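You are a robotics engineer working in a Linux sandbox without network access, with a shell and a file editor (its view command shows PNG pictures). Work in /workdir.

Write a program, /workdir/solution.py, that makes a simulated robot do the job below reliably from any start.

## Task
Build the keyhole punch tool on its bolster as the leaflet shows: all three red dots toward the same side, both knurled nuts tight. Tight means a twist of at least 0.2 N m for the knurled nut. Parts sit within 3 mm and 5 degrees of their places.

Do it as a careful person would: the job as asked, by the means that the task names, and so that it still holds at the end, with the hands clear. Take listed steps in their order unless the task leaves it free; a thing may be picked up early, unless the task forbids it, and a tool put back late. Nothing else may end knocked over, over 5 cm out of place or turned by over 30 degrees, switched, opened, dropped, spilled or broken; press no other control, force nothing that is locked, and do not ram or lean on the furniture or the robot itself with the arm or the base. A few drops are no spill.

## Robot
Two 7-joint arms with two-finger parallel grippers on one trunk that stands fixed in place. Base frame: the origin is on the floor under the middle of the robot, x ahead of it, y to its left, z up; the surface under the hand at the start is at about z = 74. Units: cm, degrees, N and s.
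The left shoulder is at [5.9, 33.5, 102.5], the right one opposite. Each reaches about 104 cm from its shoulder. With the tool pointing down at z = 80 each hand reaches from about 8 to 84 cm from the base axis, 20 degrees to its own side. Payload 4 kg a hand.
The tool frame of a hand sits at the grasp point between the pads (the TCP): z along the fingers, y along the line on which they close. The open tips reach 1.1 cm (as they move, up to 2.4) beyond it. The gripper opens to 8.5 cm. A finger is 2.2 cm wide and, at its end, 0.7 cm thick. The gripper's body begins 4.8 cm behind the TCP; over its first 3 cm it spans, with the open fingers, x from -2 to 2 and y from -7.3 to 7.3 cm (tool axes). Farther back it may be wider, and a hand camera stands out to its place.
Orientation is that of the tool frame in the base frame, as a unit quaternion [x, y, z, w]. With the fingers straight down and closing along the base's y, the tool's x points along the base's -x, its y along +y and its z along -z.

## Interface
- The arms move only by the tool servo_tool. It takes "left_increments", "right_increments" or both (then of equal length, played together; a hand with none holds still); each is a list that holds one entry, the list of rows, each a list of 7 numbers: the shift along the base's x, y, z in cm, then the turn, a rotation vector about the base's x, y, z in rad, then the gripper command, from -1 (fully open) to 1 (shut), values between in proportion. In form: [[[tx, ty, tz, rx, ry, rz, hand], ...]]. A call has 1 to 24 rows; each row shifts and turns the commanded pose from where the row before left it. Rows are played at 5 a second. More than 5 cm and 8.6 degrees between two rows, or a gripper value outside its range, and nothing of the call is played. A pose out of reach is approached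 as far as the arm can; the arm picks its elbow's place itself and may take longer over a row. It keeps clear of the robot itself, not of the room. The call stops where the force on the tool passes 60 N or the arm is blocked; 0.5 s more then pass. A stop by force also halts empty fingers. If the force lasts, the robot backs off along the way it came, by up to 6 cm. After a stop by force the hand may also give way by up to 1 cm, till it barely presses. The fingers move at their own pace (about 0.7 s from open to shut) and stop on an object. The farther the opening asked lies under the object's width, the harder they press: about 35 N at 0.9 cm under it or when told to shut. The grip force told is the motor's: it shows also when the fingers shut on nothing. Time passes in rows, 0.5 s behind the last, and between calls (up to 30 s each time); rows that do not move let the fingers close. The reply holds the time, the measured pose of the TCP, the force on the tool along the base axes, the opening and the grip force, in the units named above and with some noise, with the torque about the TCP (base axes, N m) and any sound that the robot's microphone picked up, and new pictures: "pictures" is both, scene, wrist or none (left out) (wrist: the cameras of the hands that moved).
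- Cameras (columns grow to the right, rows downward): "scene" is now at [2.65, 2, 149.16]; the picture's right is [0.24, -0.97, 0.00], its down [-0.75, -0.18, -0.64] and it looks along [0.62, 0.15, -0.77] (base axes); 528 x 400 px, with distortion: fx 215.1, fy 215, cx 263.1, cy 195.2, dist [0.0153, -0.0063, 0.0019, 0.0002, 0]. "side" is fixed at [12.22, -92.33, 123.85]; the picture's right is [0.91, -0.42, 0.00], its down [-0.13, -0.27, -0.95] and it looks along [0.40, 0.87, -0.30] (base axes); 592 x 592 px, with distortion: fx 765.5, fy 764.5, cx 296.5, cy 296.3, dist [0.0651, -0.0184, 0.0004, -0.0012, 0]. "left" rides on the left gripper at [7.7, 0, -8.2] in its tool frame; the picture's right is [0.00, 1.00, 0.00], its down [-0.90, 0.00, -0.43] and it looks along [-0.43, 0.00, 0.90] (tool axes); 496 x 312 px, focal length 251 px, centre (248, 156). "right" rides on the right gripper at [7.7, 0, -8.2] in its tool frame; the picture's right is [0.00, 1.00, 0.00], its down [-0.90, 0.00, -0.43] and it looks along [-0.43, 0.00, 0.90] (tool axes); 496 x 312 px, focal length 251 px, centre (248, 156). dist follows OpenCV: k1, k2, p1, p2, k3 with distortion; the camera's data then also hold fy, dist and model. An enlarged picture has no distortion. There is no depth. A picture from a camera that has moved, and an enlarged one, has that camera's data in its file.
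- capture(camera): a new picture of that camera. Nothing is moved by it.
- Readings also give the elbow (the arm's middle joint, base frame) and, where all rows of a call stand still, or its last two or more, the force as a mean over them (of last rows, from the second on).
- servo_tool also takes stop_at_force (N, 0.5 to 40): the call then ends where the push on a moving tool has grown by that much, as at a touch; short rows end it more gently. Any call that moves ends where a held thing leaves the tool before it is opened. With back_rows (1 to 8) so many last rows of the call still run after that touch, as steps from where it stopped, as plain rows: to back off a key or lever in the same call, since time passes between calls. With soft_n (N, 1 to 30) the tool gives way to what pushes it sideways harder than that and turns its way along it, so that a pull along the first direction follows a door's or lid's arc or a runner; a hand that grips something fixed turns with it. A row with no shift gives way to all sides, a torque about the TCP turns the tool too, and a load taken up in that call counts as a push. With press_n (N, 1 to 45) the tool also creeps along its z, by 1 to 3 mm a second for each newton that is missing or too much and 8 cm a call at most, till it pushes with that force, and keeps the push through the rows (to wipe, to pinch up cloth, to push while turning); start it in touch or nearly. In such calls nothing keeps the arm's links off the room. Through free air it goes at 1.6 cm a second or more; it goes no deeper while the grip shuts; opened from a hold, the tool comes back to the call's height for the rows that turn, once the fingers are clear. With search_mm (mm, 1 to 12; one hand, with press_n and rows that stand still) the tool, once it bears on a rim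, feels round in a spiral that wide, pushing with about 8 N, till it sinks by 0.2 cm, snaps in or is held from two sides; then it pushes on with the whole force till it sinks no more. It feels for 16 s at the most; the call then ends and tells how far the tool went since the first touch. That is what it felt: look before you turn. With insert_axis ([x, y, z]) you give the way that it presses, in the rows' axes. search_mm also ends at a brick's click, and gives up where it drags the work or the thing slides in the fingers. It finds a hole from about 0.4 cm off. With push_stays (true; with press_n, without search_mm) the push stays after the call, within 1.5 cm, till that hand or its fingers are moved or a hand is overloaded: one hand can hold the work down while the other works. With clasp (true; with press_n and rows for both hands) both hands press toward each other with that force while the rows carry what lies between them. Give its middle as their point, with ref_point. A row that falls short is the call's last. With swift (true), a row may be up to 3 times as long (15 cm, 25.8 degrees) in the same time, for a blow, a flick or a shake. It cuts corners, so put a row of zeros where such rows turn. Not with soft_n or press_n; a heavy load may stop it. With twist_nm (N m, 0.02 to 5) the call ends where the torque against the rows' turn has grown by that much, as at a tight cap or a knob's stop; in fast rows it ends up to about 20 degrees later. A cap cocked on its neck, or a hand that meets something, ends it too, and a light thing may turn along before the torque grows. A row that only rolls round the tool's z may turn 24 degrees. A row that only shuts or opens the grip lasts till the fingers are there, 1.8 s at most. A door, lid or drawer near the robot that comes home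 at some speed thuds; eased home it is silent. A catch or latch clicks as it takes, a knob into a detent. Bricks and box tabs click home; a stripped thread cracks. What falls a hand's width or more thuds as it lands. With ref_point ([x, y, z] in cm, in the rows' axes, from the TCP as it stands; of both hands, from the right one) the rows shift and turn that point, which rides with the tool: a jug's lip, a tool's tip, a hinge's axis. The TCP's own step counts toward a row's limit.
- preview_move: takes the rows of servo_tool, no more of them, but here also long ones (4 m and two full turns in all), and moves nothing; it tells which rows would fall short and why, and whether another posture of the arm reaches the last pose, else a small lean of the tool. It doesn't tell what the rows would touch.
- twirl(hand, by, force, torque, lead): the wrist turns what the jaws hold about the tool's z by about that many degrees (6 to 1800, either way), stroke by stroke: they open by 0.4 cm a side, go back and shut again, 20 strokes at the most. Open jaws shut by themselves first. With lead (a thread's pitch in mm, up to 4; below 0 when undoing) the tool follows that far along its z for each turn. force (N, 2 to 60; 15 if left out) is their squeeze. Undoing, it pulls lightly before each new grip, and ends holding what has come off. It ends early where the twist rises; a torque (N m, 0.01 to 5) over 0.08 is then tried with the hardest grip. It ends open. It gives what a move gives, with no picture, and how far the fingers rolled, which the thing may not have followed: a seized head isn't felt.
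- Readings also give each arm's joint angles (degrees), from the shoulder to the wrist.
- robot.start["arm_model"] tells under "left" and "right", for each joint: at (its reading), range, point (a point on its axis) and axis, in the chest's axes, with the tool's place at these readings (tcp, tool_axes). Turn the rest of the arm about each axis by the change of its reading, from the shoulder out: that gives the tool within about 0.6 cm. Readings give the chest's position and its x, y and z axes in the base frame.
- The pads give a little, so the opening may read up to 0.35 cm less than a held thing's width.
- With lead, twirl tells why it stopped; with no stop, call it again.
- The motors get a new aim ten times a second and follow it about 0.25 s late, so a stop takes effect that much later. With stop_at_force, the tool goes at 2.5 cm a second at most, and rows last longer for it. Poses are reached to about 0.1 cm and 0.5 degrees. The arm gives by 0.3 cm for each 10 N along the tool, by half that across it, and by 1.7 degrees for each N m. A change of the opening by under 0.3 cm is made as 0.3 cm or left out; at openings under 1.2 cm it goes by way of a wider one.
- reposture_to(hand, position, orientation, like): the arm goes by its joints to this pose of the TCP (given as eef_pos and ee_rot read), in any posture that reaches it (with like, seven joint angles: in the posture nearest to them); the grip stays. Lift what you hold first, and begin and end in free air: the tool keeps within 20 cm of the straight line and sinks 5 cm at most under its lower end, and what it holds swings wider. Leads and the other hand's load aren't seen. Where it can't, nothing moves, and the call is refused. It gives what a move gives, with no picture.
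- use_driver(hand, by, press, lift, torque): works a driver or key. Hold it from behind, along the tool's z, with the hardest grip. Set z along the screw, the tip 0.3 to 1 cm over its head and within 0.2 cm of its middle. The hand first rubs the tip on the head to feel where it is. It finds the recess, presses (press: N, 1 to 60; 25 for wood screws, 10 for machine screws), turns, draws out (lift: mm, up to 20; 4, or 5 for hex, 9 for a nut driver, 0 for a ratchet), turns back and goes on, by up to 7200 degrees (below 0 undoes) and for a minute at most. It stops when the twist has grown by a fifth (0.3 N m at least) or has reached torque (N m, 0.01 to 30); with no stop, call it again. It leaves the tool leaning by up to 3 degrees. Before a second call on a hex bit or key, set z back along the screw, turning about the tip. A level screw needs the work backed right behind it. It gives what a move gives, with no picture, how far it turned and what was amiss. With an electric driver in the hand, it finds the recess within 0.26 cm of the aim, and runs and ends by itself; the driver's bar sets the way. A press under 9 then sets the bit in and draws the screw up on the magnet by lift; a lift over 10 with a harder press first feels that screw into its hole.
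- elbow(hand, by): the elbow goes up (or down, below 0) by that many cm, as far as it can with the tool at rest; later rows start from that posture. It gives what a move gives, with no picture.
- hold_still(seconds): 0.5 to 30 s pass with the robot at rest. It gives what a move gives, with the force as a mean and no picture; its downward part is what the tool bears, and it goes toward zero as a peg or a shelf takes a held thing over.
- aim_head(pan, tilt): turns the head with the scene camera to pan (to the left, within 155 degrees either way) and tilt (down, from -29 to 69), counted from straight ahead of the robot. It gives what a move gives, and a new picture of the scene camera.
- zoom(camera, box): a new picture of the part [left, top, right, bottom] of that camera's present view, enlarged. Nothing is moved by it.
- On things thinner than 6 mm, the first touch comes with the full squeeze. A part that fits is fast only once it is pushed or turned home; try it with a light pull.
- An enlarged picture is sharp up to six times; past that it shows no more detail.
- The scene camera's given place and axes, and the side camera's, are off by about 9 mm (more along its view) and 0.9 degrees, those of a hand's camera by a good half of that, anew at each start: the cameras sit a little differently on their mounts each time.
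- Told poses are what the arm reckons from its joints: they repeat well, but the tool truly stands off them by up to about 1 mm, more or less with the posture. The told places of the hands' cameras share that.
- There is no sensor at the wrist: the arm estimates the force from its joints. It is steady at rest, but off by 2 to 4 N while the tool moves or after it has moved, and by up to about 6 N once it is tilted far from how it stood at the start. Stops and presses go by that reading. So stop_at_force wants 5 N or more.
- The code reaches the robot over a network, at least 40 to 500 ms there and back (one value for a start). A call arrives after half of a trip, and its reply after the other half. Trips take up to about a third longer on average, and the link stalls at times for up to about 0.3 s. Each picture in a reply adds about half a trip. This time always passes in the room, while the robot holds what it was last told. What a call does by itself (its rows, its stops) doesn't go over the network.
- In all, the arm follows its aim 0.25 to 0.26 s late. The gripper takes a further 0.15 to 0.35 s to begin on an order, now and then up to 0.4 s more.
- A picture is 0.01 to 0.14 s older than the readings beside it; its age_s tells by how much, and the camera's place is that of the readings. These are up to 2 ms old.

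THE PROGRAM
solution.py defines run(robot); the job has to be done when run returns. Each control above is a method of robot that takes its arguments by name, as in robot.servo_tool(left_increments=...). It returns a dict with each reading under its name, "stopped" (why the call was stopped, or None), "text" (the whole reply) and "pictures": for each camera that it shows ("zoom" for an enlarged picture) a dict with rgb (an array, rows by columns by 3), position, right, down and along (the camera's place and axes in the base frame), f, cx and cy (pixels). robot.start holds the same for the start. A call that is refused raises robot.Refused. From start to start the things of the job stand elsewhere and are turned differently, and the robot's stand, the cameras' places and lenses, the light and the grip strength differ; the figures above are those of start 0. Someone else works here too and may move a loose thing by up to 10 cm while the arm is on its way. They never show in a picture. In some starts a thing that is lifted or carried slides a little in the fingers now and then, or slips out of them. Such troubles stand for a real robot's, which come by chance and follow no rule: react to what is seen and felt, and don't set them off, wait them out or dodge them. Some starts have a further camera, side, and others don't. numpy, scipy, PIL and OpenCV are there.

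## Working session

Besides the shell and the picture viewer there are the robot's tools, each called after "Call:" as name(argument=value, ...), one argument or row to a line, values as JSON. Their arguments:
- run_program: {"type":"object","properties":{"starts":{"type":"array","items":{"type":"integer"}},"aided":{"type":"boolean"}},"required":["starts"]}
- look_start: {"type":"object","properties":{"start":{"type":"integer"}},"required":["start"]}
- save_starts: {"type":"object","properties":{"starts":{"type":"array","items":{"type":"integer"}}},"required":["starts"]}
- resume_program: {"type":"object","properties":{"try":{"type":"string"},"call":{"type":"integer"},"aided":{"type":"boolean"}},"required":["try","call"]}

Start 0 reads:
time: 0.0
left_eef_pos: [49.05, 23.55, 100.6]
left_ee_rot: [-0.001, 1.0, 0.0, 0.001]
left_contact_force: [0.0, 0.0, 0.0]
left_ft_torque: [0.0, 0.0, 0.0]
left_grip_width: 8.51
left_gripper_force: 0.0
left_joint angles: [-10.2, 23.5, -32.8, 88.6, 13.2, 71.8, 155.4]
left_elbow: [22.01, 36.59, 141.19]
right_eef_pos: [49.16, -23.25, 104.31]
right_ee_rot: [0.0, 1.0, 0.0, 0.001]
right_contact_force: [0.0, 0.0, 0.0]
right_ft_torque: [0.0, 0.0, 0.0]
right_grip_width: 8.51
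right_gripper_force: 0.0
right_joint angles: [-26.3, 32.2, -65.8, 82.8, 29.3, 83.6, 140.7]
right_elbow: [25.29, -43.5, 138.4]
chest position: [-0.0, 0.01, 102.48]
chest axes: [[1.0, 0.0004, 0.0], [-0.0004, 1.0, 0.0], [0.0, 0.0, 1.0]]
head pan, tilt: [13.6, 50.3]
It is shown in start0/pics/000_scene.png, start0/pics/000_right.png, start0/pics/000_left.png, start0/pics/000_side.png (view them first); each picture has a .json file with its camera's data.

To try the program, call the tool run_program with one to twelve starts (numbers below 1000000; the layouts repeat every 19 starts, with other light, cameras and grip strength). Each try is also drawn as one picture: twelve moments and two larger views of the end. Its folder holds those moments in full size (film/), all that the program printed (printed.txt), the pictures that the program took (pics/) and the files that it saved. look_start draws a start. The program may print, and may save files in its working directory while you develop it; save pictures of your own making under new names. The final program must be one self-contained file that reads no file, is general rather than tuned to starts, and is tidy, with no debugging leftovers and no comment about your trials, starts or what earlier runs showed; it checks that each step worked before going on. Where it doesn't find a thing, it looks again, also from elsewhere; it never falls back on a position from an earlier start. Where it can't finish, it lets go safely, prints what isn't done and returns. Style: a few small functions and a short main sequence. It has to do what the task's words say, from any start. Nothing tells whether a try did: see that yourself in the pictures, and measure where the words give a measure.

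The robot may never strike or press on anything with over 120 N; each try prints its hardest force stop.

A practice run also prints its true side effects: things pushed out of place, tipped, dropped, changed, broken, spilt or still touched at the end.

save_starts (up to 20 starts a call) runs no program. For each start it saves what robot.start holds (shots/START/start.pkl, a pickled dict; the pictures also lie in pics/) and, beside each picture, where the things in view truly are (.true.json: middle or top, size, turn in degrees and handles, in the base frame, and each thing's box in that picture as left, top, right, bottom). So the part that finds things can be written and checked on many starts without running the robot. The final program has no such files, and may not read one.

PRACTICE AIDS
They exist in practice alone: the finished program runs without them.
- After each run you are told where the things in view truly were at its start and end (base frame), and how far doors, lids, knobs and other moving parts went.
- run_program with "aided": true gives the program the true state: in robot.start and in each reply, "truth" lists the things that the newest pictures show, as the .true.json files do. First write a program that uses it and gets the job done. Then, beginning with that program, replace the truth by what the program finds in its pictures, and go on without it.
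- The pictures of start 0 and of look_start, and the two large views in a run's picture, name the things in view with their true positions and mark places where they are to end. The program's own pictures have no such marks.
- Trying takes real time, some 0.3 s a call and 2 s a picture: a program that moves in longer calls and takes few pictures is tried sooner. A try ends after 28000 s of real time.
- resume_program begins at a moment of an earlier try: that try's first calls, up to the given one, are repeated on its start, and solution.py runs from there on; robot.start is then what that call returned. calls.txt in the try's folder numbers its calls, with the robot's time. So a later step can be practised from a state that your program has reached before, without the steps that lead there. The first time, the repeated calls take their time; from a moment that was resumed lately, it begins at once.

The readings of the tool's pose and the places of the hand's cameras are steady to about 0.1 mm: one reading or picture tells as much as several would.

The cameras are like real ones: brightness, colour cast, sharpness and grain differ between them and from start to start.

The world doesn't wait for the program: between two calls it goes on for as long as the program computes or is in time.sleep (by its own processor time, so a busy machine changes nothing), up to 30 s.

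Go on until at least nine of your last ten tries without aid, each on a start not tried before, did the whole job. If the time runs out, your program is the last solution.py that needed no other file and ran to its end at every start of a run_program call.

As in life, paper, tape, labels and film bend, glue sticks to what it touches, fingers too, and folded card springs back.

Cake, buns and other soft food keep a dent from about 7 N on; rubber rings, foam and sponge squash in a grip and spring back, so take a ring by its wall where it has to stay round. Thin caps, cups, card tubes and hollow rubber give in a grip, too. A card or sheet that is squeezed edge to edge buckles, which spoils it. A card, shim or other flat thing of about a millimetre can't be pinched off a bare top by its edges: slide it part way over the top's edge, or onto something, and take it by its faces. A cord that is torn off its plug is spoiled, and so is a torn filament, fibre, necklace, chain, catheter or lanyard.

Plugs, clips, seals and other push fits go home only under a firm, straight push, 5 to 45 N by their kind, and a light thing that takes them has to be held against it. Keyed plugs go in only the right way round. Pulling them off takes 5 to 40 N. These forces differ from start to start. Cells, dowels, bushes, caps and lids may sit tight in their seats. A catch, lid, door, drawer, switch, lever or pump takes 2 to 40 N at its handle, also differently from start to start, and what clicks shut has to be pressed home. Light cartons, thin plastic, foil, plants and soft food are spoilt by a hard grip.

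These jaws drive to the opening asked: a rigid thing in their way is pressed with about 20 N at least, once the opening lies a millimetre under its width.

```bash
cd /workdir; ls -laR . | head -60; nproc; free -g; python3 -c "import cv2, scipy, numpy; print(cv2.__version__, scipy.__version__, numpy.__version__)"; for f in start0/pics/*.json; do echo $f; cat $f; echo; done
```

```text
.:
total 16
drwxr-xr-x  4 agent agent 4096 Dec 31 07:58 .
drwxr-xr-x 22 root  root  4096 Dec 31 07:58 ..
drwxr-xr-x  2 agent agent 4096 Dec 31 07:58 pics
drwxr-xr-x  3 agent agent 4096 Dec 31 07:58 start0

./pics:
total 8
drwxr-xr-x 2 agent agent 4096 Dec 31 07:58 .
drwxr-xr-x 4 agent agent 4096 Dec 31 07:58 ..

./start0:
total 12
drwxr-xr-x 3 agent agent 4096 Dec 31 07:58 .
drwxr-xr-x 4 agent agent 4096 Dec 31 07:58 ..
drwxr-xr-x 2 agent agent 4096 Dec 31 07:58 pics

./start0/pics:
total 1268
drwxr-xr-x 2 agent agent   4096 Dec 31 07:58 .
drwxr-xr-x 3 agent agent   4096 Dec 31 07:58 ..
-rw-r--r-- 1 agent agent    193 Jan  1  1970 000_left.json
-rw-r--r-- 1 agent agent 234432 Jan  1  1970 000_left.png
-rw-r--r-- 1 agent agent    189 Jan  1  1970 000_right.json
-rw-r--r-- 1 agent agent 219623 Jan  1  1970 000_right.png
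-rw-r--r-- 1 agent agent    271 Jan  1  1970 000_scene.json
-rw-r--r-- 1 agent agent 269616 Jan  1  1970 000_scene.png
-rw-r--r-- 1 agent agent    275 Jan  1  1970 000_side.json
-rw-r--r-- 1 agent agent 541337 Jan  1  1970 000_side.png
2
               total        used        free      shared  buff/cache   available
Mem:               3           0           3           0           0           3
Swap:              0           0           0
4.12.0 1.16.1 2.3.5
start0/pics/000_left.json
{"position": [41.45, 23.59, 108.75], "right": [-0.0027, 1.0, 0.0002], "down": [0.9016, 0.0023, 0.4325], "along": [0.4325, 0.0013, -0.9016], "f": 250.6, "cx": 248.0, "cy": 156.0, "age_s": 0.116}
start0/pics/000_right.json
{"position": [41.46, -23.23, 112.4], "right": [-0.0008, 1.0, 0.0005], "down": [0.902, 0.0005, 0.4319], "along": [0.4319, 0.0008, -0.902], "f": 250.6, "cx": 248.0, "cy": 156.0, "age_s": 0.1}
start0/pics/000_scene.json
{"position": [2.65, 2.0, 149.16], "right": [0.2358, -0.9718, 0.0], "down": [-0.7482, -0.1815, -0.6381], "along": [0.6202, 0.1504, -0.7699], "f": 215.1, "cx": 263.1, "cy": 195.2, "fy": 215.0, "dist": [0.0153, -0.0063, 0.0019, 0.0002, 0], "model": "radial", "age_s": 0.108}
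start0/pics/000_side.json
{"position": [12.22, -92.33, 123.85], "right": [0.9095, -0.4157, 0.0], "down": [-0.1252, -0.2738, -0.9536], "along": [0.3964, 0.8673, -0.3011], "f": 765.5, "cx": 296.5, "cy": 296.3, "fy": 764.5, "dist": [0.0651, -0.0184, 0.0004, -0.0012, 0], "model": "radial", "age_s": 0.09}
```

View /workdir/start0/pics/000_scene.png

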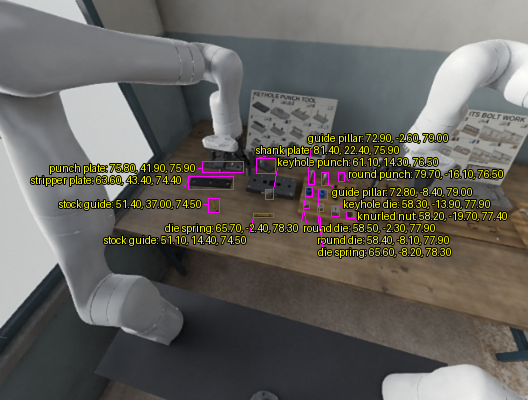

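View /workdir/start0/pics/000_right.png

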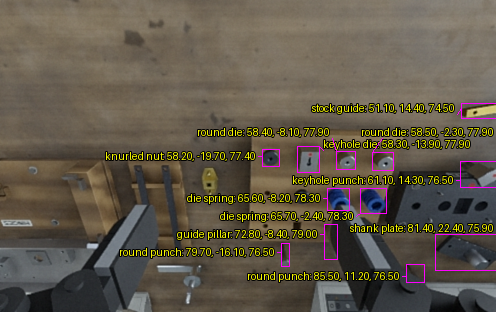

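View /workdir/start0/pics/000_left.png

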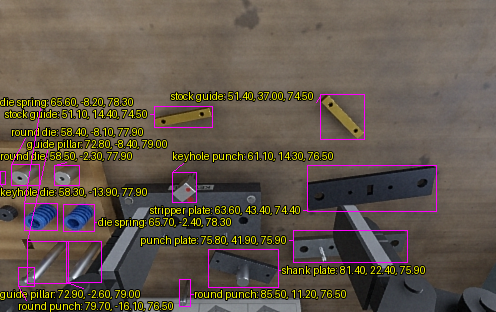

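View /workdir/start0/pics/000_side.png

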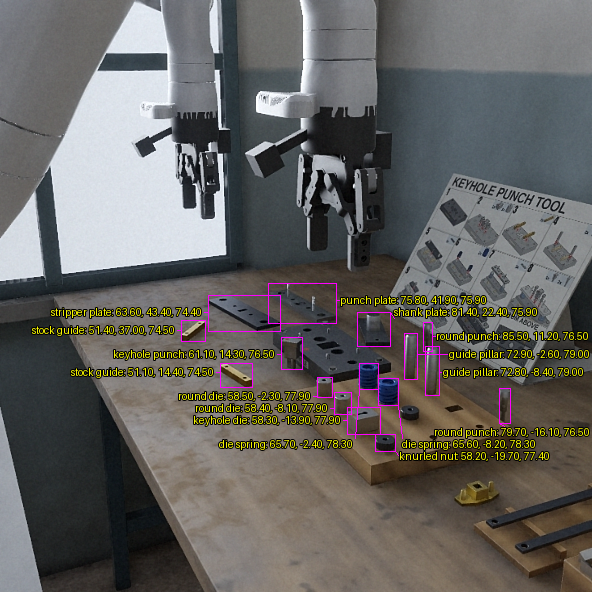

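Call:
save_starts(
  starts=[0,1,2,3,4,5,6,7,8,9,10,11,12,13,14,15,16,17,18],
)

```text
shots/0: start.pkl, pics/000_scene.true.json, pics/000_right.true.json, pics/000_left.true.json, pics/000_side.true.json
shots/1: start.pkl, pics/000_scene.true.json, pics/000_right.true.json, pics/000_left.true.json, pics/000_side.true.json
shots/2: start.pkl, pics/000_scene.true.json, pics/000_right.true.json, pics/000_left.true.json, pics/000_side.true.json
shots/3: start.pkl, pics/000_scene.true.json, pics/000_right.true.json, pics/000_left.true.json, pics/000_side.true.json
shots/4: start.pkl, pics/000_scene.true.json, pics/000_right.true.json, pics/000_left.true.json, pics/000_side.true.json
shots/5: start.pkl, pics/000_scene.true.json, pics/000_right.true.json, pics/000_left.true.json, pics/000_side.true.json
shots/6: start.pkl, pics/000_scene.true.json, pics/000_right.true.json, pics/000_left.true.json, pics/000_side.true.json
shots/7: start.pkl, pics/000_scene.true.json, pics/000_right.true.json, pics/000_left.true.json, pics/000_side.true.json
shots/8: start.pkl, pics/000_scene.true.json, pics/000_right.true.json, pics/000_left.true.json, pics/000_side.true.json
shots/9: start.pkl, pics/000_scene.true.json, pics/000_right.true.json, pics/000_left.true.json, pics/000_side.true.json
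shots/10: start.pkl, pics/000_scene.true.json, pics/000_right.true.json, pics/000_left.true.json, pics/000_side.true.json
shots/11: start.pkl, pics/000_scene.true.json, pics/000_right.true.json, pics/000_left.true.json, pics/000_side.true.json
shots/12: start.pkl, pics/000_scene.true.json, pics/000_right.true.json, pics/000_left.true.json, pics/000_side.true.json
shots/13: start.pkl, pics/000_scene.true.json, pics/000_right.true.json, pics/000_left.true.json, pics/000_side.true.json
shots/14: start.pkl, pics/000_scene.true.json, pics/000_right.true.json, pics/000_left.true.json, pics/000_side.true.json
shots/15: start.pkl, pics/000_scene.true.json, pics/000_right.true.json, pics/000_left.true.json, pics/000_side.true.json
shots/16: start.pkl, pics/000_scene.true.json, pics/000_right.true.json, pics/000_left.true.json, pics/000_side.true.json
shots/17: start.pkl, pics/000_scene.true.json, pics/000_right.true.json, pics/000_left.true.json, pics/000_side.true.json
shots/18: start.pkl, pics/000_scene.true.json, pics/000_right.true.json, pics/000_left.true.json, pics/000_side.true.json
```

```bash
cd /workdir; ls -R shots | head -40; cat shots/0/pics/*scene*.true.json
```

```text
shots:
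0
1
10
11
12
13
14
15
16
17
18
2
3
4
5
6
7
8
9

shots/0:
pics
start.pkl

shots/0/pics:
000_left.json
000_left.png
000_left.true.json
000_right.json
000_right.png
000_right.true.json
000_scene.json
000_scene.png
000_scene.true.json
000_side.json
000_side.png
000_side.true.json

shots/1:
{"time_s": 0.0, "things": [{"name": "keyhole die", "centre": [58.3, -13.9, 77.9], "size": [2.6, 3.4, 2.2], "yaw": -91.0, "tilt": 0, "foot_top_z": [76.8, 79.0], "box": [331, 205, 339, 216]}, {"name": "keyhole punch", "centre": [61.1, 14.3, 76.5], "size": [2.0, 2.8, 5.0], "yaw": -141.0, "tilt": 0, "foot_top_z": [74.0, 79.0], "box": [265, 189, 273, 199]}, {"name": "stripper plate", "centre": [63.6, 43.4, 74.4], "size": [20.0, 5.2, 0.8], "yaw": -82.0, "tilt": 0, "foot_top_z": [74.0, 74.8], "box": [188, 176, 233, 189]}, {"name": "punch plate", "centre": [75.8, 41.9, 75.9], "size": [20.0, 4.4, 3.9], "yaw": -86.0, "tilt": 0, "foot_top_z": [74.0, 77.9], "box": [202, 161, 243, 172]}, {"name": "shank plate", "centre": [81.4, 22.4, 75.9], "size": [12.8, 4.4, 3.8], "yaw": -113.0, "tilt": 0, "foot_top_z": [74.0, 77.8], "box": [256, 158, 275, 173]}, {"name": "guide pillar", "centre": [72.9, -2.6, 79.0], "size": [1.6, 1.6, 9.4], "yaw": -91.0, "tilt": 0, "foot_top_z": [74.3, 83.7], "box": [308, 171, 314, 184]}, {"name": "round die", "centre": [58.5, -2.3, 77.9], "size": [2.2, 2.2, 2.2], "yaw": -91.0, "tilt": 0, "foot_top_z": [76.8, 79.0], "box": [303, 201, 309, 208]}, {"name": "stock guide", "centre": [51.4, 37.0, 74.5], "size": [1.2, 8.0, 1.1], "yaw": 137.0, "tilt": 0, "foot_top_z": [74.0, 75.1], "box": [208, 198, 219, 212]}, {"name": "die spring", "centre": [65.7, -2.4, 78.3], "size": [2.8, 2.8, 3.0], "yaw": -91.0, "tilt": 0, "foot_top_z": [76.8, 79.8], "box": [305, 187, 312, 196]}, {"name": "round punch",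 "centre": [79.7, -16.1, 76.5], "size": [1.5, 1.5, 5.0], "yaw": -83.0, "tilt": 0, "foot_top_z": [74.0, 79.0], "box": [338, 172, 344, 181]}, {"name": "guide pillar", "centre": [72.8, -8.4, 79.0], "size": [1.6, 1.6, 9.4], "yaw": -91.0, "tilt": 0, "foot_top_z": [74.3, 83.7], "box": [321, 172, 328, 185]}, {"name": "round die", "centre": [58.4, -8.1, 77.9], "size": [2.2, 2.2, 2.2], "yaw": -91.0, "tilt": 0, "foot_top_z": [76.8, 79.0], "box": [317, 203, 323, 211]}, {"name": "stock guide", "centre": [51.1, 14.4, 74.5], "size": [1.2, 8.0, 1.1], "yaw": 11.0, "tilt": 0, "foot_top_z": [74.0, 75.1], "box": [253, 213, 273, 217]}, {"name": "die spring", "centre": [65.6, -8.2, 78.3], "size": [2.8, 2.8, 3.0], "yaw": -91.0, "tilt": 0, "foot_top_z": [76.8, 79.8], "box": [318, 189, 327, 199]}, {"name": "round punch", "centre": [85.5, 11.2, 76.5], "size": [1.5, 1.5, 5.0], "yaw": -31.0, "tilt": 0, "foot_top_z": [74.0, 79.0]}, {"name": "knurled nut", "centre": [58.2, -19.7, 77.4], "size": [2.5, 2.5, 1.3], "yaw": -91.0, "tilt": 0, "foot_top_z": [76.8, 78.1], "box": [346, 211, 353, 218]}]}
```

```bash
cd /workdir; cat > t1.py <<'E'
import json,glob,pickle
import numpy as np
for s in range(19):
    seen={}
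    for f in glob.glob(f'shots/{s}/pics/*.true.json'):
        d=json.load(open(f))
        for k in d:
            if k not in('time_s','things'): print(k,d[k])
        for t in d['things']:
            t=dict(t);t.pop('box',None)
            seen[(t['name'],tuple(t['centre']))]=t
    st=pickle.load(open(f'shots/{s}/start.pkl','rb'))
    print('==',s,st['left_eef_pos'],st['right_eef_pos'],st['chest position'],st['head pan, tilt'],list(st['pictures']))
    for k in sorted(seen):
        t=seen[k]
        print('  ',t['name'],t['centre'],t['size'],t['yaw'],t['tilt'],t['foot_top_z'],{a:b for a,b in t.items() if a not in('name','centre','size','yaw','tilt','foot_top_z')} or '')
E
python3 t1.py > all_truth.txt; head -150 all_truth.txt; python3 -c "
import pickle
st=pickle.load(open('shots/0/start.pkl','rb'))
for k,v in st.items():
    if k!='pictures': print(k,':',v)
print({k:(v if k!='rgb' else v.shape) for k,v in st['pictures']['scene'].items()})
"
```

```text
== 0 [49.05, 23.55, 100.6] [49.16, -23.25, 104.31] [-0.0, 0.01, 102.48] [13.6, 50.3] ['scene', 'right', 'left', 'side']
   die spring [65.6, -8.2, 78.3] [2.8, 2.8, 3.0] -91.0 0 [76.8, 79.8] 
   die spring [65.7, -2.4, 78.3] [2.8, 2.8, 3.0] -91.0 0 [76.8, 79.8] 
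   guide pillar [72.8, -8.4, 79.0] [1.6, 1.6, 9.4] -91.0 0 [74.3, 83.7] 
   guide pillar [72.9, -2.6, 79.0] [1.6, 1.6, 9.4] -91.0 0 [74.3, 83.7] 
   keyhole die [58.3, -13.9, 77.9] [2.6, 3.4, 2.2] -91.0 0 [76.8, 79.0] 
   keyhole punch [61.1, 14.3, 76.5] [2.0, 2.8, 5.0] -141.0 0 [74.0, 79.0] 
   knurled nut [58.2, -19.7, 77.4] [2.5, 2.5, 1.3] -91.0 0 [76.8, 78.1] 
   punch plate [75.8, 41.9, 75.9] [20.0, 4.4, 3.9] -86.0 0 [74.0, 77.9] 
   round die [58.4, -8.1, 77.9] [2.2, 2.2, 2.2] -91.0 0 [76.8, 79.0] 
   round die [58.5, -2.3, 77.9] [2.2, 2.2, 2.2] -91.0 0 [76.8, 79.0] 
   round punch [79.7, -16.1, 76.5] [1.5, 1.5, 5.0] -83.0 0 [74.0, 79.0] 
   round punch [85.5, 11.2, 76.5] [1.5, 1.5, 5.0] -31.0 0 [74.0, 79.0] 
   shank plate [81.4, 22.4, 75.9] [12.8, 4.4, 3.8] -113.0 0 [74.0, 77.8] 
   stock guide [51.1, 14.4, 74.5] [1.2, 8.0, 1.1] 11.0 0 [74.0, 75.1] 
   stock guide [51.4, 37.0, 74.5] [1.2, 8.0, 1.1] 137.0 0 [74.0, 75.1] 
   stripper plate [63.6, 43.4, 74.4] [20.0, 5.2, 0.8] -82.0 0 [74.0, 74.8] 
== 1 [52.29, 14.79, 102.42] [41.74, -19.3, 107.48] [-0.0, 0.01, 102.49] [2.8, 54.3] ['scene', 'right', 'left', 'side']
   die spring [66.5, -19.4, 78.3] [2.8, 2.8, 3.0] -90.0 0 [76.8, 79.8] 
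   die spring [66.5, -13.6, 78.3] [2.8, 2.8, 3.0] -90.0 0 [76.8, 79.8] 
   guide pillar [73.7, -19.4, 79.0] [1.6, 1.6, 9.4] -90.0 0 [74.3, 83.7] 
   guide pillar [73.7, -13.6, 79.0] [1.6, 1.6, 9.4] -90.0 0 [74.3, 83.7] 
   keyhole die [59.3, -25.2, 77.9] [2.6, 3.4, 2.2] -90.0 0 [76.8, 79.0] 
   keyhole punch [48.0, -28.7, 76.5] [2.0, 2.8, 5.0] 175.0 0 [74.0, 79.0] 
   knurled nut [59.3, -31.0, 77.4] [2.5, 2.5, 1.3] -90.0 0 [76.8, 78.1] 
   punch plate [60.5, 29.5, 75.9] [20.0, 4.4, 3.9] -78.0 0 [74.0, 77.9] 
   round die [59.3, -19.4, 77.9] [2.2, 2.2, 2.2] -90.0 0 [76.8, 79.0] 
   round die [59.3, -13.6, 77.9] [2.2, 2.2, 2.2] -90.0 0 [76.8, 79.0] 
   round punch [52.6, -12.7, 76.5] [1.5, 1.5, 5.0] 153.0 0 [74.0, 79.0] 
   round punch [86.5, -30.7, 76.5] [1.5, 1.5, 5.0] 90.0 0 [74.0, 79.0] 
   shank plate [71.4, 25.0, 75.9] [12.8, 4.4, 3.8] 69.0 0 [74.0, 77.8] 
   stock guide [48.8, -3.2, 74.5] [1.2, 8.0, 1.1] -82.0 0 [74.0, 75.1] 
   stock guide [77.6, 5.5, 74.5] [1.2, 8.0, 1.1] 92.0 0 [74.0, 75.1] 
   stripper plate [41.4, 14.5, 74.4] [20.0, 5.2, 0.8] -25.0 0 [74.0, 74.8] 
== 2 [44.56, 11.57, 107.93] [49.89, -41.31, 99.83] [0.01, -0.01, 102.48] [-6.0, 54.4] ['scene', 'right', 'left', 'side']
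   die spring [61.9, -24.1, 78.3] [2.8, 2.8, 3.0] -88.0 0 [76.8, 79.8] 
   die spring [62.1, -29.9, 78.3] [2.8, 2.8, 3.0] -88.0 0 [76.8, 79.8] 
   guide pillar [69.1, -23.8, 79.0] [1.6, 1.6, 9.4] -88.0 0 [74.3, 83.7] 
   guide pillar [69.3, -29.6, 79.0] [1.6, 1.6, 9.4] -88.0 0 [74.3, 83.7] 
   keyhole die [55.1, -35.9, 77.9] [2.6, 3.4, 2.2] -88.0 0 [76.8, 79.0] 
   keyhole punch [41.8, -30.5, 76.5] [2.0, 2.8, 5.0] 13.0 0 [74.0, 79.0] 
   knurled nut [55.3, -41.7, 77.4] [2.5, 2.5, 1.3] -88.0 0 [76.8, 78.1] 
   punch plate [55.8, 24.0, 75.9] [20.0, 4.4, 3.9] -81.0 0 [74.0, 77.9] 
   round die [54.7, -24.3, 77.9] [2.2, 2.2, 2.2] -88.0 0 [76.8, 79.0] 
   round die [54.9, -30.1, 77.9] [2.2, 2.2, 2.2] -88.0 0 [76.8, 79.0] 
   round punch [43.9, -15.6, 76.5] [1.5, 1.5, 5.0] 8.0 0 [74.0, 79.0] 
   round punch [73.8, -15.4, 76.5] [1.5, 1.5, 5.0] 100.0 0 [74.0, 79.0] 
   shank plate [67.8, 15.7, 75.9] [12.8, 4.4, 3.8] 178.0 0 [74.0, 77.8] 
   stock guide [44.9, -4.8, 74.5] [1.2, 8.0, 1.1] -78.0 0 [74.0, 75.1] 
   stock guide [66.4, 8.2, 74.5] [1.2, 8.0, 1.1] -91.0 0 [74.0, 75.1] 
   stripper plate [42.5, 12.8, 74.4] [20.0, 5.2, 0.8] -101.0 0 [74.0, 74.8] 
== 3 [50.99, 18.78, 103.44] [53.37, -32.88, 99.11] [-0.0, -0.01, 102.47] [6.9, 56.9] ['scene', 'right', 'left', 'side']
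   die spring [59.7, -20.8, 78.3] [2.8, 2.8, 3.0] -100.0 0 [76.8, 79.8] 
   die spring [60.8, -15.1, 78.3] [2.8, 2.8, 3.0] -100.0 0 [76.8, 79.8] 
   guide pillar [66.8, -22.1, 79.0] [1.6, 1.6, 9.4] -100.0 0 [74.3, 83.7] 
   guide pillar [67.9, -16.4, 79.0] [1.6, 1.6, 9.4] -100.0 0 [74.3, 83.7] 
   keyhole die [51.6, -25.3, 77.9] [2.6, 3.4, 2.2] -100.0 0 [76.8, 79.0] 
   keyhole punch [38.6, -13.1, 76.5] [2.0, 2.8, 5.0] -12.0 0 [74.0, 79.0] 
   knurled nut [50.6, -31.0, 77.4] [2.5, 2.5, 1.3] -100.0 0 [76.8, 78.1] 
   punch plate [58.2, 27.7, 75.9] [20.0, 4.4, 3.9] -88.0 0 [74.0, 77.9] 
   round die [52.7, -19.5, 77.9] [2.2, 2.2, 2.2] -100.0 0 [76.8, 79.0] 
   round die [53.7, -13.8, 77.9] [2.2, 2.2, 2.2] -100.0 0 [76.8, 79.0] 
   round punch [44.6, -4.1, 76.5] [1.5, 1.5, 5.0] -138.0 0 [74.0, 79.0] 
   round punch [81.2, -29.7, 76.5] [1.5, 1.5, 5.0] 60.0 0 [74.0, 79.0] 
   shank plate [74.4, 27.1, 75.9] [12.8, 4.4, 3.8] 130.0 0 [74.0, 77.8] 
   stock guide [71.0, 9.9, 74.5] [1.2, 8.0, 1.1] 72.0 0 [74.0, 75.1] 
   stock guide [75.9, -11.6, 74.5] [1.2, 8.0, 1.1] -12.0 0 [74.0, 75.1] 
   stripper plate [34.9, 28.7, 74.4] [20.0, 5.2, 0.8] 33.0 0 [74.0, 74.8] 
== 4 [50.44, 20.22, 98.87] [43.68, -14.5, 104.85] [0.0, 0.01, 102.47] [7.4, 53.3] ['scene', 'right', 'left', 'side']
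   die spring [62.7, -15.7, 78.3] [2.8, 2.8, 3.0] -97.0 0 [76.8, 79.8] 
   die spring [63.4, -9.9, 78.3] [2.8, 2.8, 3.0] -97.0 0 [76.8, 79.8] 
   guide pillar [69.9, -16.5, 79.0] [1.6, 1.6, 9.4] -97.0 0 [74.3, 83.7] 
   guide pillar [70.5, -10.8, 79.0] [1.6, 1.6, 9.4] -97.0 0 [74.3, 83.7] 
   keyhole die [54.9, -20.6, 77.9] [2.6, 3.4, 2.2] -97.0 0 [76.8, 79.0] 
   keyhole punch [83.8, -14.2, 76.5] [2.0, 2.8, 5.0] -116.0 0 [74.0, 79.0] 
   knurled nut [54.2, -26.4, 77.4] [2.5, 2.5, 1.3] -97.0 0 [76.8, 78.1] 
   punch plate [61.8, 32.6, 75.9] [20.0, 4.4, 3.9] 105.0 0 [74.0, 77.9] 
   round die [55.6, -14.9, 77.9] [2.2, 2.2, 2.2] -97.0 0 [76.8, 79.0] 
   round die [56.2, -9.1, 77.9] [2.2, 2.2, 2.2] -97.0 0 [76.8, 79.0] 
   round punch [38.7, -12.7, 76.5] [1.5, 1.5, 5.0] 119.0 0 [74.0, 79.0] 
   round punch [42.8, -2.5, 76.5] [1.5, 1.5, 5.0] -18.0 0 [74.0, 79.0] 
   shank plate [75.9, 44.7, 75.9] [12.8, 4.4, 3.8] -97.0 0 [74.0, 77.8] 
   stock guide [70.5, 9.2, 74.5] [1.2, 8.0, 1.1] -45.0 0 [74.0, 75.1] 
   stock guide [73.6, 28.5, 74.5] [1.2, 8.0, 1.1] 144.0 0 [74.0, 75.1] 
   stripper plate [47.0, 33.0, 74.4] [20.0, 5.2, 0.8] 121.0 0 [74.0, 74.8] 
== 5 [44.91, 9.74, 105.14] [46.66, -27.83, 105.27] [0.0, 0.02, 102.48] [2.7, 56.6] ['scene', 'right', 'left', 'side']
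   die spring [62.6, -11.9, 78.3] [2.8, 2.8, 3.0] -83.0 0 [76.8, 79.8] 
   die spring [63.3, -17.6, 78.3] [2.8, 2.8, 3.0] -83.0 0 [76.8, 79.8] 
   guide pillar [69.8, -11.0, 79.0] [1.6, 1.6, 9.4] -83.0 0 [74.3, 83.7] 
   guide pillar [70.5, -16.8, 79.0] [1.6, 1.6, 9.4] -83.0 0 [74.3, 83.7] 
   keyhole die [56.9, -24.2, 77.9] [2.6, 3.4, 2.2] -83.0 0 [76.8, 79.0] 
   keyhole punch [42.3, -21.5, 76.5] [2.0, 2.8, 5.0] 68.0 0 [74.0, 79.0] 
   knurled nut [57.6, -30.0, 77.4] [2.5, 2.5, 1.3] -83.0 0 [76.8, 78.1] 
   punch plate [52.4, 29.0, 75.9] [20.0, 4.4, 3.9] -120.0 0 [74.0, 77.9] 
   round die [55.5, -12.7, 77.9] [2.2, 2.2, 2.2] -83.0 0 [76.8, 79.0] 
   round die [56.2, -18.5, 77.9] [2.2, 2.2, 2.2] -83.0 0 [76.8, 79.0] 
   round punch [47.1, -22.8, 76.5] [1.5, 1.5, 5.0] 150.0 0 [74.0, 79.0] 
   round punch [75.5, -0.8, 76.5] [1.5, 1.5, 5.0] -1.0 0 [74.0, 79.0] 
   shank plate [67.2, 21.8, 75.9] [12.8, 4.4, 3.8] 112.0 0 [74.0, 77.8] 
   stock guide [44.1, -0.2, 74.5] [1.2, 8.0, 1.1] 175.0 0 [74.0, 75.1] 
   stock guide [75.3, 9.4, 74.5] [1.2, 8.0, 1.1] 33.0 0 [74.0, 75.1] 
   stripper plate [35.3, 22.3, 74.4] [20.0, 5.2, 0.8] -55.0 0 [74.0, 74.8] 
== 6 [52.37, 14.65, 102.31] [46.09, -28.83, 109.06] [0.01, -0.0, 102.49] [-0.1, 53.9] ['scene', 'right', 'left', 'side']
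   die spring [60.7, -19.1, 78.3] [2.8, 2.8, 3.0] -92.0 0 [76.8, 79.8] 
   die spring [60.9, -13.3, 78.3] [2.8, 2.8, 3.0] -92.0 0 [76.8, 79.8] 
   guide pillar [67.9, -19.4, 79.0] [1.6, 1.6, 9.4] -92.0 0 [74.3, 83.7] 
   guide pillar [68.1, -13.6, 79.0] [1.6, 1.6, 9.4] -92.0 0 [74.3, 83.7] 
   keyhole die [53.4, -24.7, 77.9] [2.6, 3.4, 2.2] -92.0 0 [76.8, 79.0] 
   keyhole punch [70.1, -1.2, 76.5] [2.0, 2.8, 5.0] 71.0 0 [74.0, 79.0] 
   knurled nut [53.2, -30.5, 77.4] [2.5, 2.5, 1.3] -92.0 0 [76.8, 78.1] 
   punch plate [66.3, 31.7, 75.9] [20.0, 4.4, 3.9] -65.0 0 [74.0, 77.9] 
   round die [53.5, -18.9, 77.9] [2.2, 2.2, 2.2] -92.0 0 [76.8, 79.0] 
   round die [53.7, -13.1, 77.9] [2.2, 2.2, 2.2] -92.0 0 [76.8, 79.0] 
   round punch [78.6, -23.8, 76.5] [1.5, 1.5, 5.0] 76.0 0 [74.0, 79.0] 
   round punch [79.2, -19.8, 76.5] [1.5, 1.5, 5.0] 118.0 0 [74.0, 79.0] 
   shank plate [43.1, 16.0, 75.9] [12.8, 4.4, 3.8] 3.0 0 [74.0, 77.8] 
   stock guide [39.4, 1.7, 74.5] [1.2, 8.0, 1.1] -28.0 0 [74.0, 75.1] 
   stock guide [71.7, 13.0, 74.5] [1.2, 8.0, 1.1] 2.0 0 [74.0, 75.1] 
   stripper plate [52.4, 32.9, 74.4] [20.0, 5.2, 0.8] 94.0 0 [74.0, 74.8] 
== 7 [53.21, 11.01, 102.44] [49.06, -23.38, 99.34] [-0.01, 0.01, 102.48] [6.7, 52.8] ['scene', 'right', 'left', 'side']
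   die spring [58.0, -16.1, 78.3] [2.8, 2.8, 3.0] -90.0 0 [76.8, 79.8] 
   die spring [58.1, -10.3, 78.3] [2.8, 2.8, 3.0] -90.0 0 [76.8, 79.8] 
   guide pillar [65.2, -16.2, 79.0] [1.6, 1.6, 9.4] -90.0 0 [74.3, 83.7] 
   guide pillar [65.3, -10.4, 79.0] [1.6, 1.6, 9.4] -90.0 0 [74.3, 83.7] 
   keyhole die [50.8, -21.8, 77.9] [2.6, 3.4, 2.2] -90.0 0 [76.8, 79.0] 
   keyhole punch [79.4, -1.7, 76.5] [2.0, 2.8, 5.0] 80.0 0 [74.0, 79.0] 
   knurled nut [50.7, -27.6, 77.4] [2.5, 2.5, 1.3] -90.0 0 [76.8, 78.1] 
   punch plate [45.5, 37.6, 75.9] [20.0, 4.4, 3.9] 12.0 0 [74.0, 77.9] 
   round die [50.8, -16.0, 77.9] [2.2, 2.2, 2.2] -90.0 0 [76.8, 79.0] 
   round die [50.9, -10.2, 77.9] [2.2, 2.2, 2.2] -90.0 0 [76.8, 79.0] 
   round punch [79.8, -5.5, 76.5] [1.5, 1.5, 5.0] 180.0 0 [74.0, 79.0] 
   round punch [83.5, -32.4, 76.5] [1.5, 1.5, 5.0] 137.0 0 [74.0, 79.0] 
   shank plate [63.8, 34.9, 75.9] [12.8, 4.4, 3.8] -64.0 0 [74.0, 77.8] 
   stock guide [44.9, -1.8, 74.5] [1.2, 8.0, 1.1] 74.0 0 [74.0, 75.1] 
   stock guide [73.9, 3.7, 74.5] [1.2, 8.0, 1.1] -175.0 0 [74.0, 75.1] 
   stripper plate [51.7, 12.1, 74.4] [20.0, 5.2, 0.8] 88.0 0 [74.0, 74.8] 
== 8 [42.96, 16.24, 109.5] [47.86, -25.74, 108.26] [-0.01, 0.01, 102.48] [15.2, 50.5] ['scene', 'right', 'left', 'side']
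   die spring [65.2, -4.0, 78.3] [2.8, 2.8, 3.0] -88.0 0 [76.8, 79.8] 
   die spring [65.4, -9.8, 78.3] [2.8, 2.8, 3.0] -88.0 0 [76.8, 79.8] 
   guide pillar [72.4, -3.8, 79.0] [1.6, 1.6, 9.4] -88.0 0 [74.3, 83.7] 
   guide pillar [72.6, -9.6, 79.0] [1.6, 1.6, 9.4] -88.0 0 [74.3, 83.7] 
   keyhole die [58.4, -15.8, 77.9] [2.6, 3.4, 2.2] -88.0 0 [76.8, 79.0] 
   keyhole punch [43.0, 6.3, 76.5] [2.0, 2.8, 5.0] -95.0 0 [74.0, 79.0] 
   knurled nut [58.5, -21.6, 77.4] [2.5, 2.5, 1.3] -88.0 0 [76.8, 78.1] 
   punch plate [72.2, 16.8, 75.9] [20.0, 4.4, 3.9] 100.0 0 [74.0, 77.9] 
   round die [58.0, -4.2, 77.9] [2.2, 2.2, 2.2] -88.0 0 [76.8, 79.0] 
   round die [58.2, -10.0, 77.9] [2.2, 2.2, 2.2] -88.0 0 [76.8, 79.0] 
   round punch [49.7, -15.2, 76.5] [1.5, 1.5, 5.0] 9.0 0 [74.0, 79.0] 
   round punch [49.7, 8.3, 76.5] [1.5, 1.5, 5.0] -172.0 0 [74.0, 79.0] 
   shank plate [77.1, 41.0, 75.9] [12.8, 4.4, 3.8] -9.0 0 [74.0, 77.8] 
stopped : None
text : time: 0.0
left_eef_pos: [49.05, 23.55, 100.6]
left_ee_rot: [-0.001, 1.0, 0.0, 0.001]
left_contact_force: [0.0, 0.0, 0.0]
left_ft_torque: [0.0, 0.0, 0.0]
left_grip_width: 8.51
left_gripper_force: 0.0
left_joint angles: [-10.2, 23.5, -32.8, 88.6, 13.2, 71.8, 155.4]
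left_elbow: [22.01, 36.59, 141.19]
right_eef_pos: [49.16, -23.25, 104.31]
right_ee_rot: [0.0, 1.0, 0.0, 0.001]
right_contact_force: [0.0, 0.0, 0.0]
right_ft_torque: [0.0, 0.0, 0.0]
right_grip_width: 8.51
right_gripper_force: 0.0
right_joint angles: [-26.3, 32.2, -65.8, 82.8, 29.3, 83.6, 140.7]
right_elbow: [25.29, -43.5, 138.4]
chest position: [-0.0, 0.01, 102.48]
chest axes: [[1.0, 0.0004, 0.0], [-0.0004, 1.0, 0.0], [0.0, 0.0, 1.0]]
head pan, tilt: [13.6, 50.3]
time : 0.0
left_eef_pos : [49.05, 23.55, 100.6]
left_ee_rot : [-0.001, 1.0, 0.0, 0.001]
left_contact_force : [0.0, 0.0, 0.0]
left_ft_torque : [0.0, 0.0, 0.0]
left_grip_width : 8.51
left_gripper_force : 0.0
left_joint angles : [-10.2, 23.5, -32.8, 88.6, 13.2, 71.8, 155.4]
left_elbow : [22.01, 36.59, 141.19]
right_eef_pos : [49.16, -23.25, 104.31]
right_ee_rot : [0.0, 1.0, 0.0, 0.001]
right_contact_force : [0.0, 0.0, 0.0]
right_ft_torque : [0.0, 0.0, 0.0]
right_grip_width : 8.51
right_gripper_force : 0.0
right_joint angles : [-26.3, 32.2, -65.8, 82.8, 29.3, 83.6, 140.7]
right_elbow : [25.29, -43.5, 138.4]
chest position : [-0.0, 0.01, 102.48]
chest axes : [[1.0, 0.0004, 0.0], [-0.0004, 1.0, 0.0], [0.0, 0.0, 1.0]]
head pan, tilt : [13.6, 50.3]
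arm_model : {'left': {'at': [-10.22, 23.45, -32.79, 88.57, 13.16, 71.75, 155.41], 'range': [[-175.0, 175.0], [-126.0, 126.0], [-175.0, 175.0], [2.0, 145.0], [-175.0, 175.0], [-117.0, 117.0], [-175.0, 175.0]], 'point': [[6.0, 33.0, -12.84], [5.9, 33.53, 0.0], [14.03, 35.64, 19.3], [22.06, 36.54, 38.74], [39.86, 27.74, 32.38], [49.01, 23.55, 29.08], [49.03, 23.54, 12.34]], 'axis': [[0.0, 0.0, -1.0], [-0.1774, 0.9841, 0.0], [0.3917, 0.0706, 0.9174], [0.3398, 0.9155, -0.2155], [0.8646, -0.3942, -0.3115], [0.4151, 0.9098, 0.0008], [0.0019, 0.0, -1.0]], 'slides': [False, False, False, False, False, False, False], 'tcp': [49.06, 23.54, -1.87], 'tool_axes': [[-1.0, -0.0011, -0.0019], [-0.0011, 1.0, 0.0], [0.0019, 0.0, -1.0]]}, 'right': {'at': [-26.3, 32.2, -65.82, 82.75, 29.32, 83.63, 140.68], 'range': [[-175.0, 175.0], [-126.0, 126.0], [-175.0, 175.0], [2.0, 145.0], [-175.0, 175.0], [-117.0, 117.0], [-175.0, 175.0]], 'point': [[6.0, -33.0, -12.84], [5.76, -33.48, 0.0], [15.53, -39.02, 17.8], [25.26, -43.54, 35.91], [40.97, -29.97, 33.93], [49.11, -23.29, 32.77], [49.12, -23.27, 16.02]], 'axis': [[0.0, 0.0, 1.0], [0.443, 0.8965, 0.0], [-0.4778, 0.2361, -0.8462], [-0.5106, 0.7092, 0.4862], [-0.7694, -0.6292, 0.1098], [-0.6331, 0.7741, -0.0006], [-0.0012, -0.0002, 1.0]], 'slides': [False, False, False, False, False, False, False], 'tcp': [49.13, -23.27, 1.82], 'tool_axes': [[-1.0, 0.0008, -0.0012], [0.0008, 1.0, 0.0002], [0.0012, 0.0002, -1.0]]}}
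{'position': array([  2.65,   2.  , 149.16]), 'right': array([ 0.2358, -0.9718,  0.    ]), 'down': array([-0.7482, -0.1815, -0.6381]), 'along': array([ 0.6202,  0.1504, -0.7699]), 'f': 215.1, 'cx': 263.1, 'cy': 195.2, 'fy': 215.0, 'dist': array([ 0.0153, -0.0063,  0.0019,  0.0002,  0.    ]), 'model': 'radial', 'age_s': 0.108, 'rgb': (400, 528, 3)}
```

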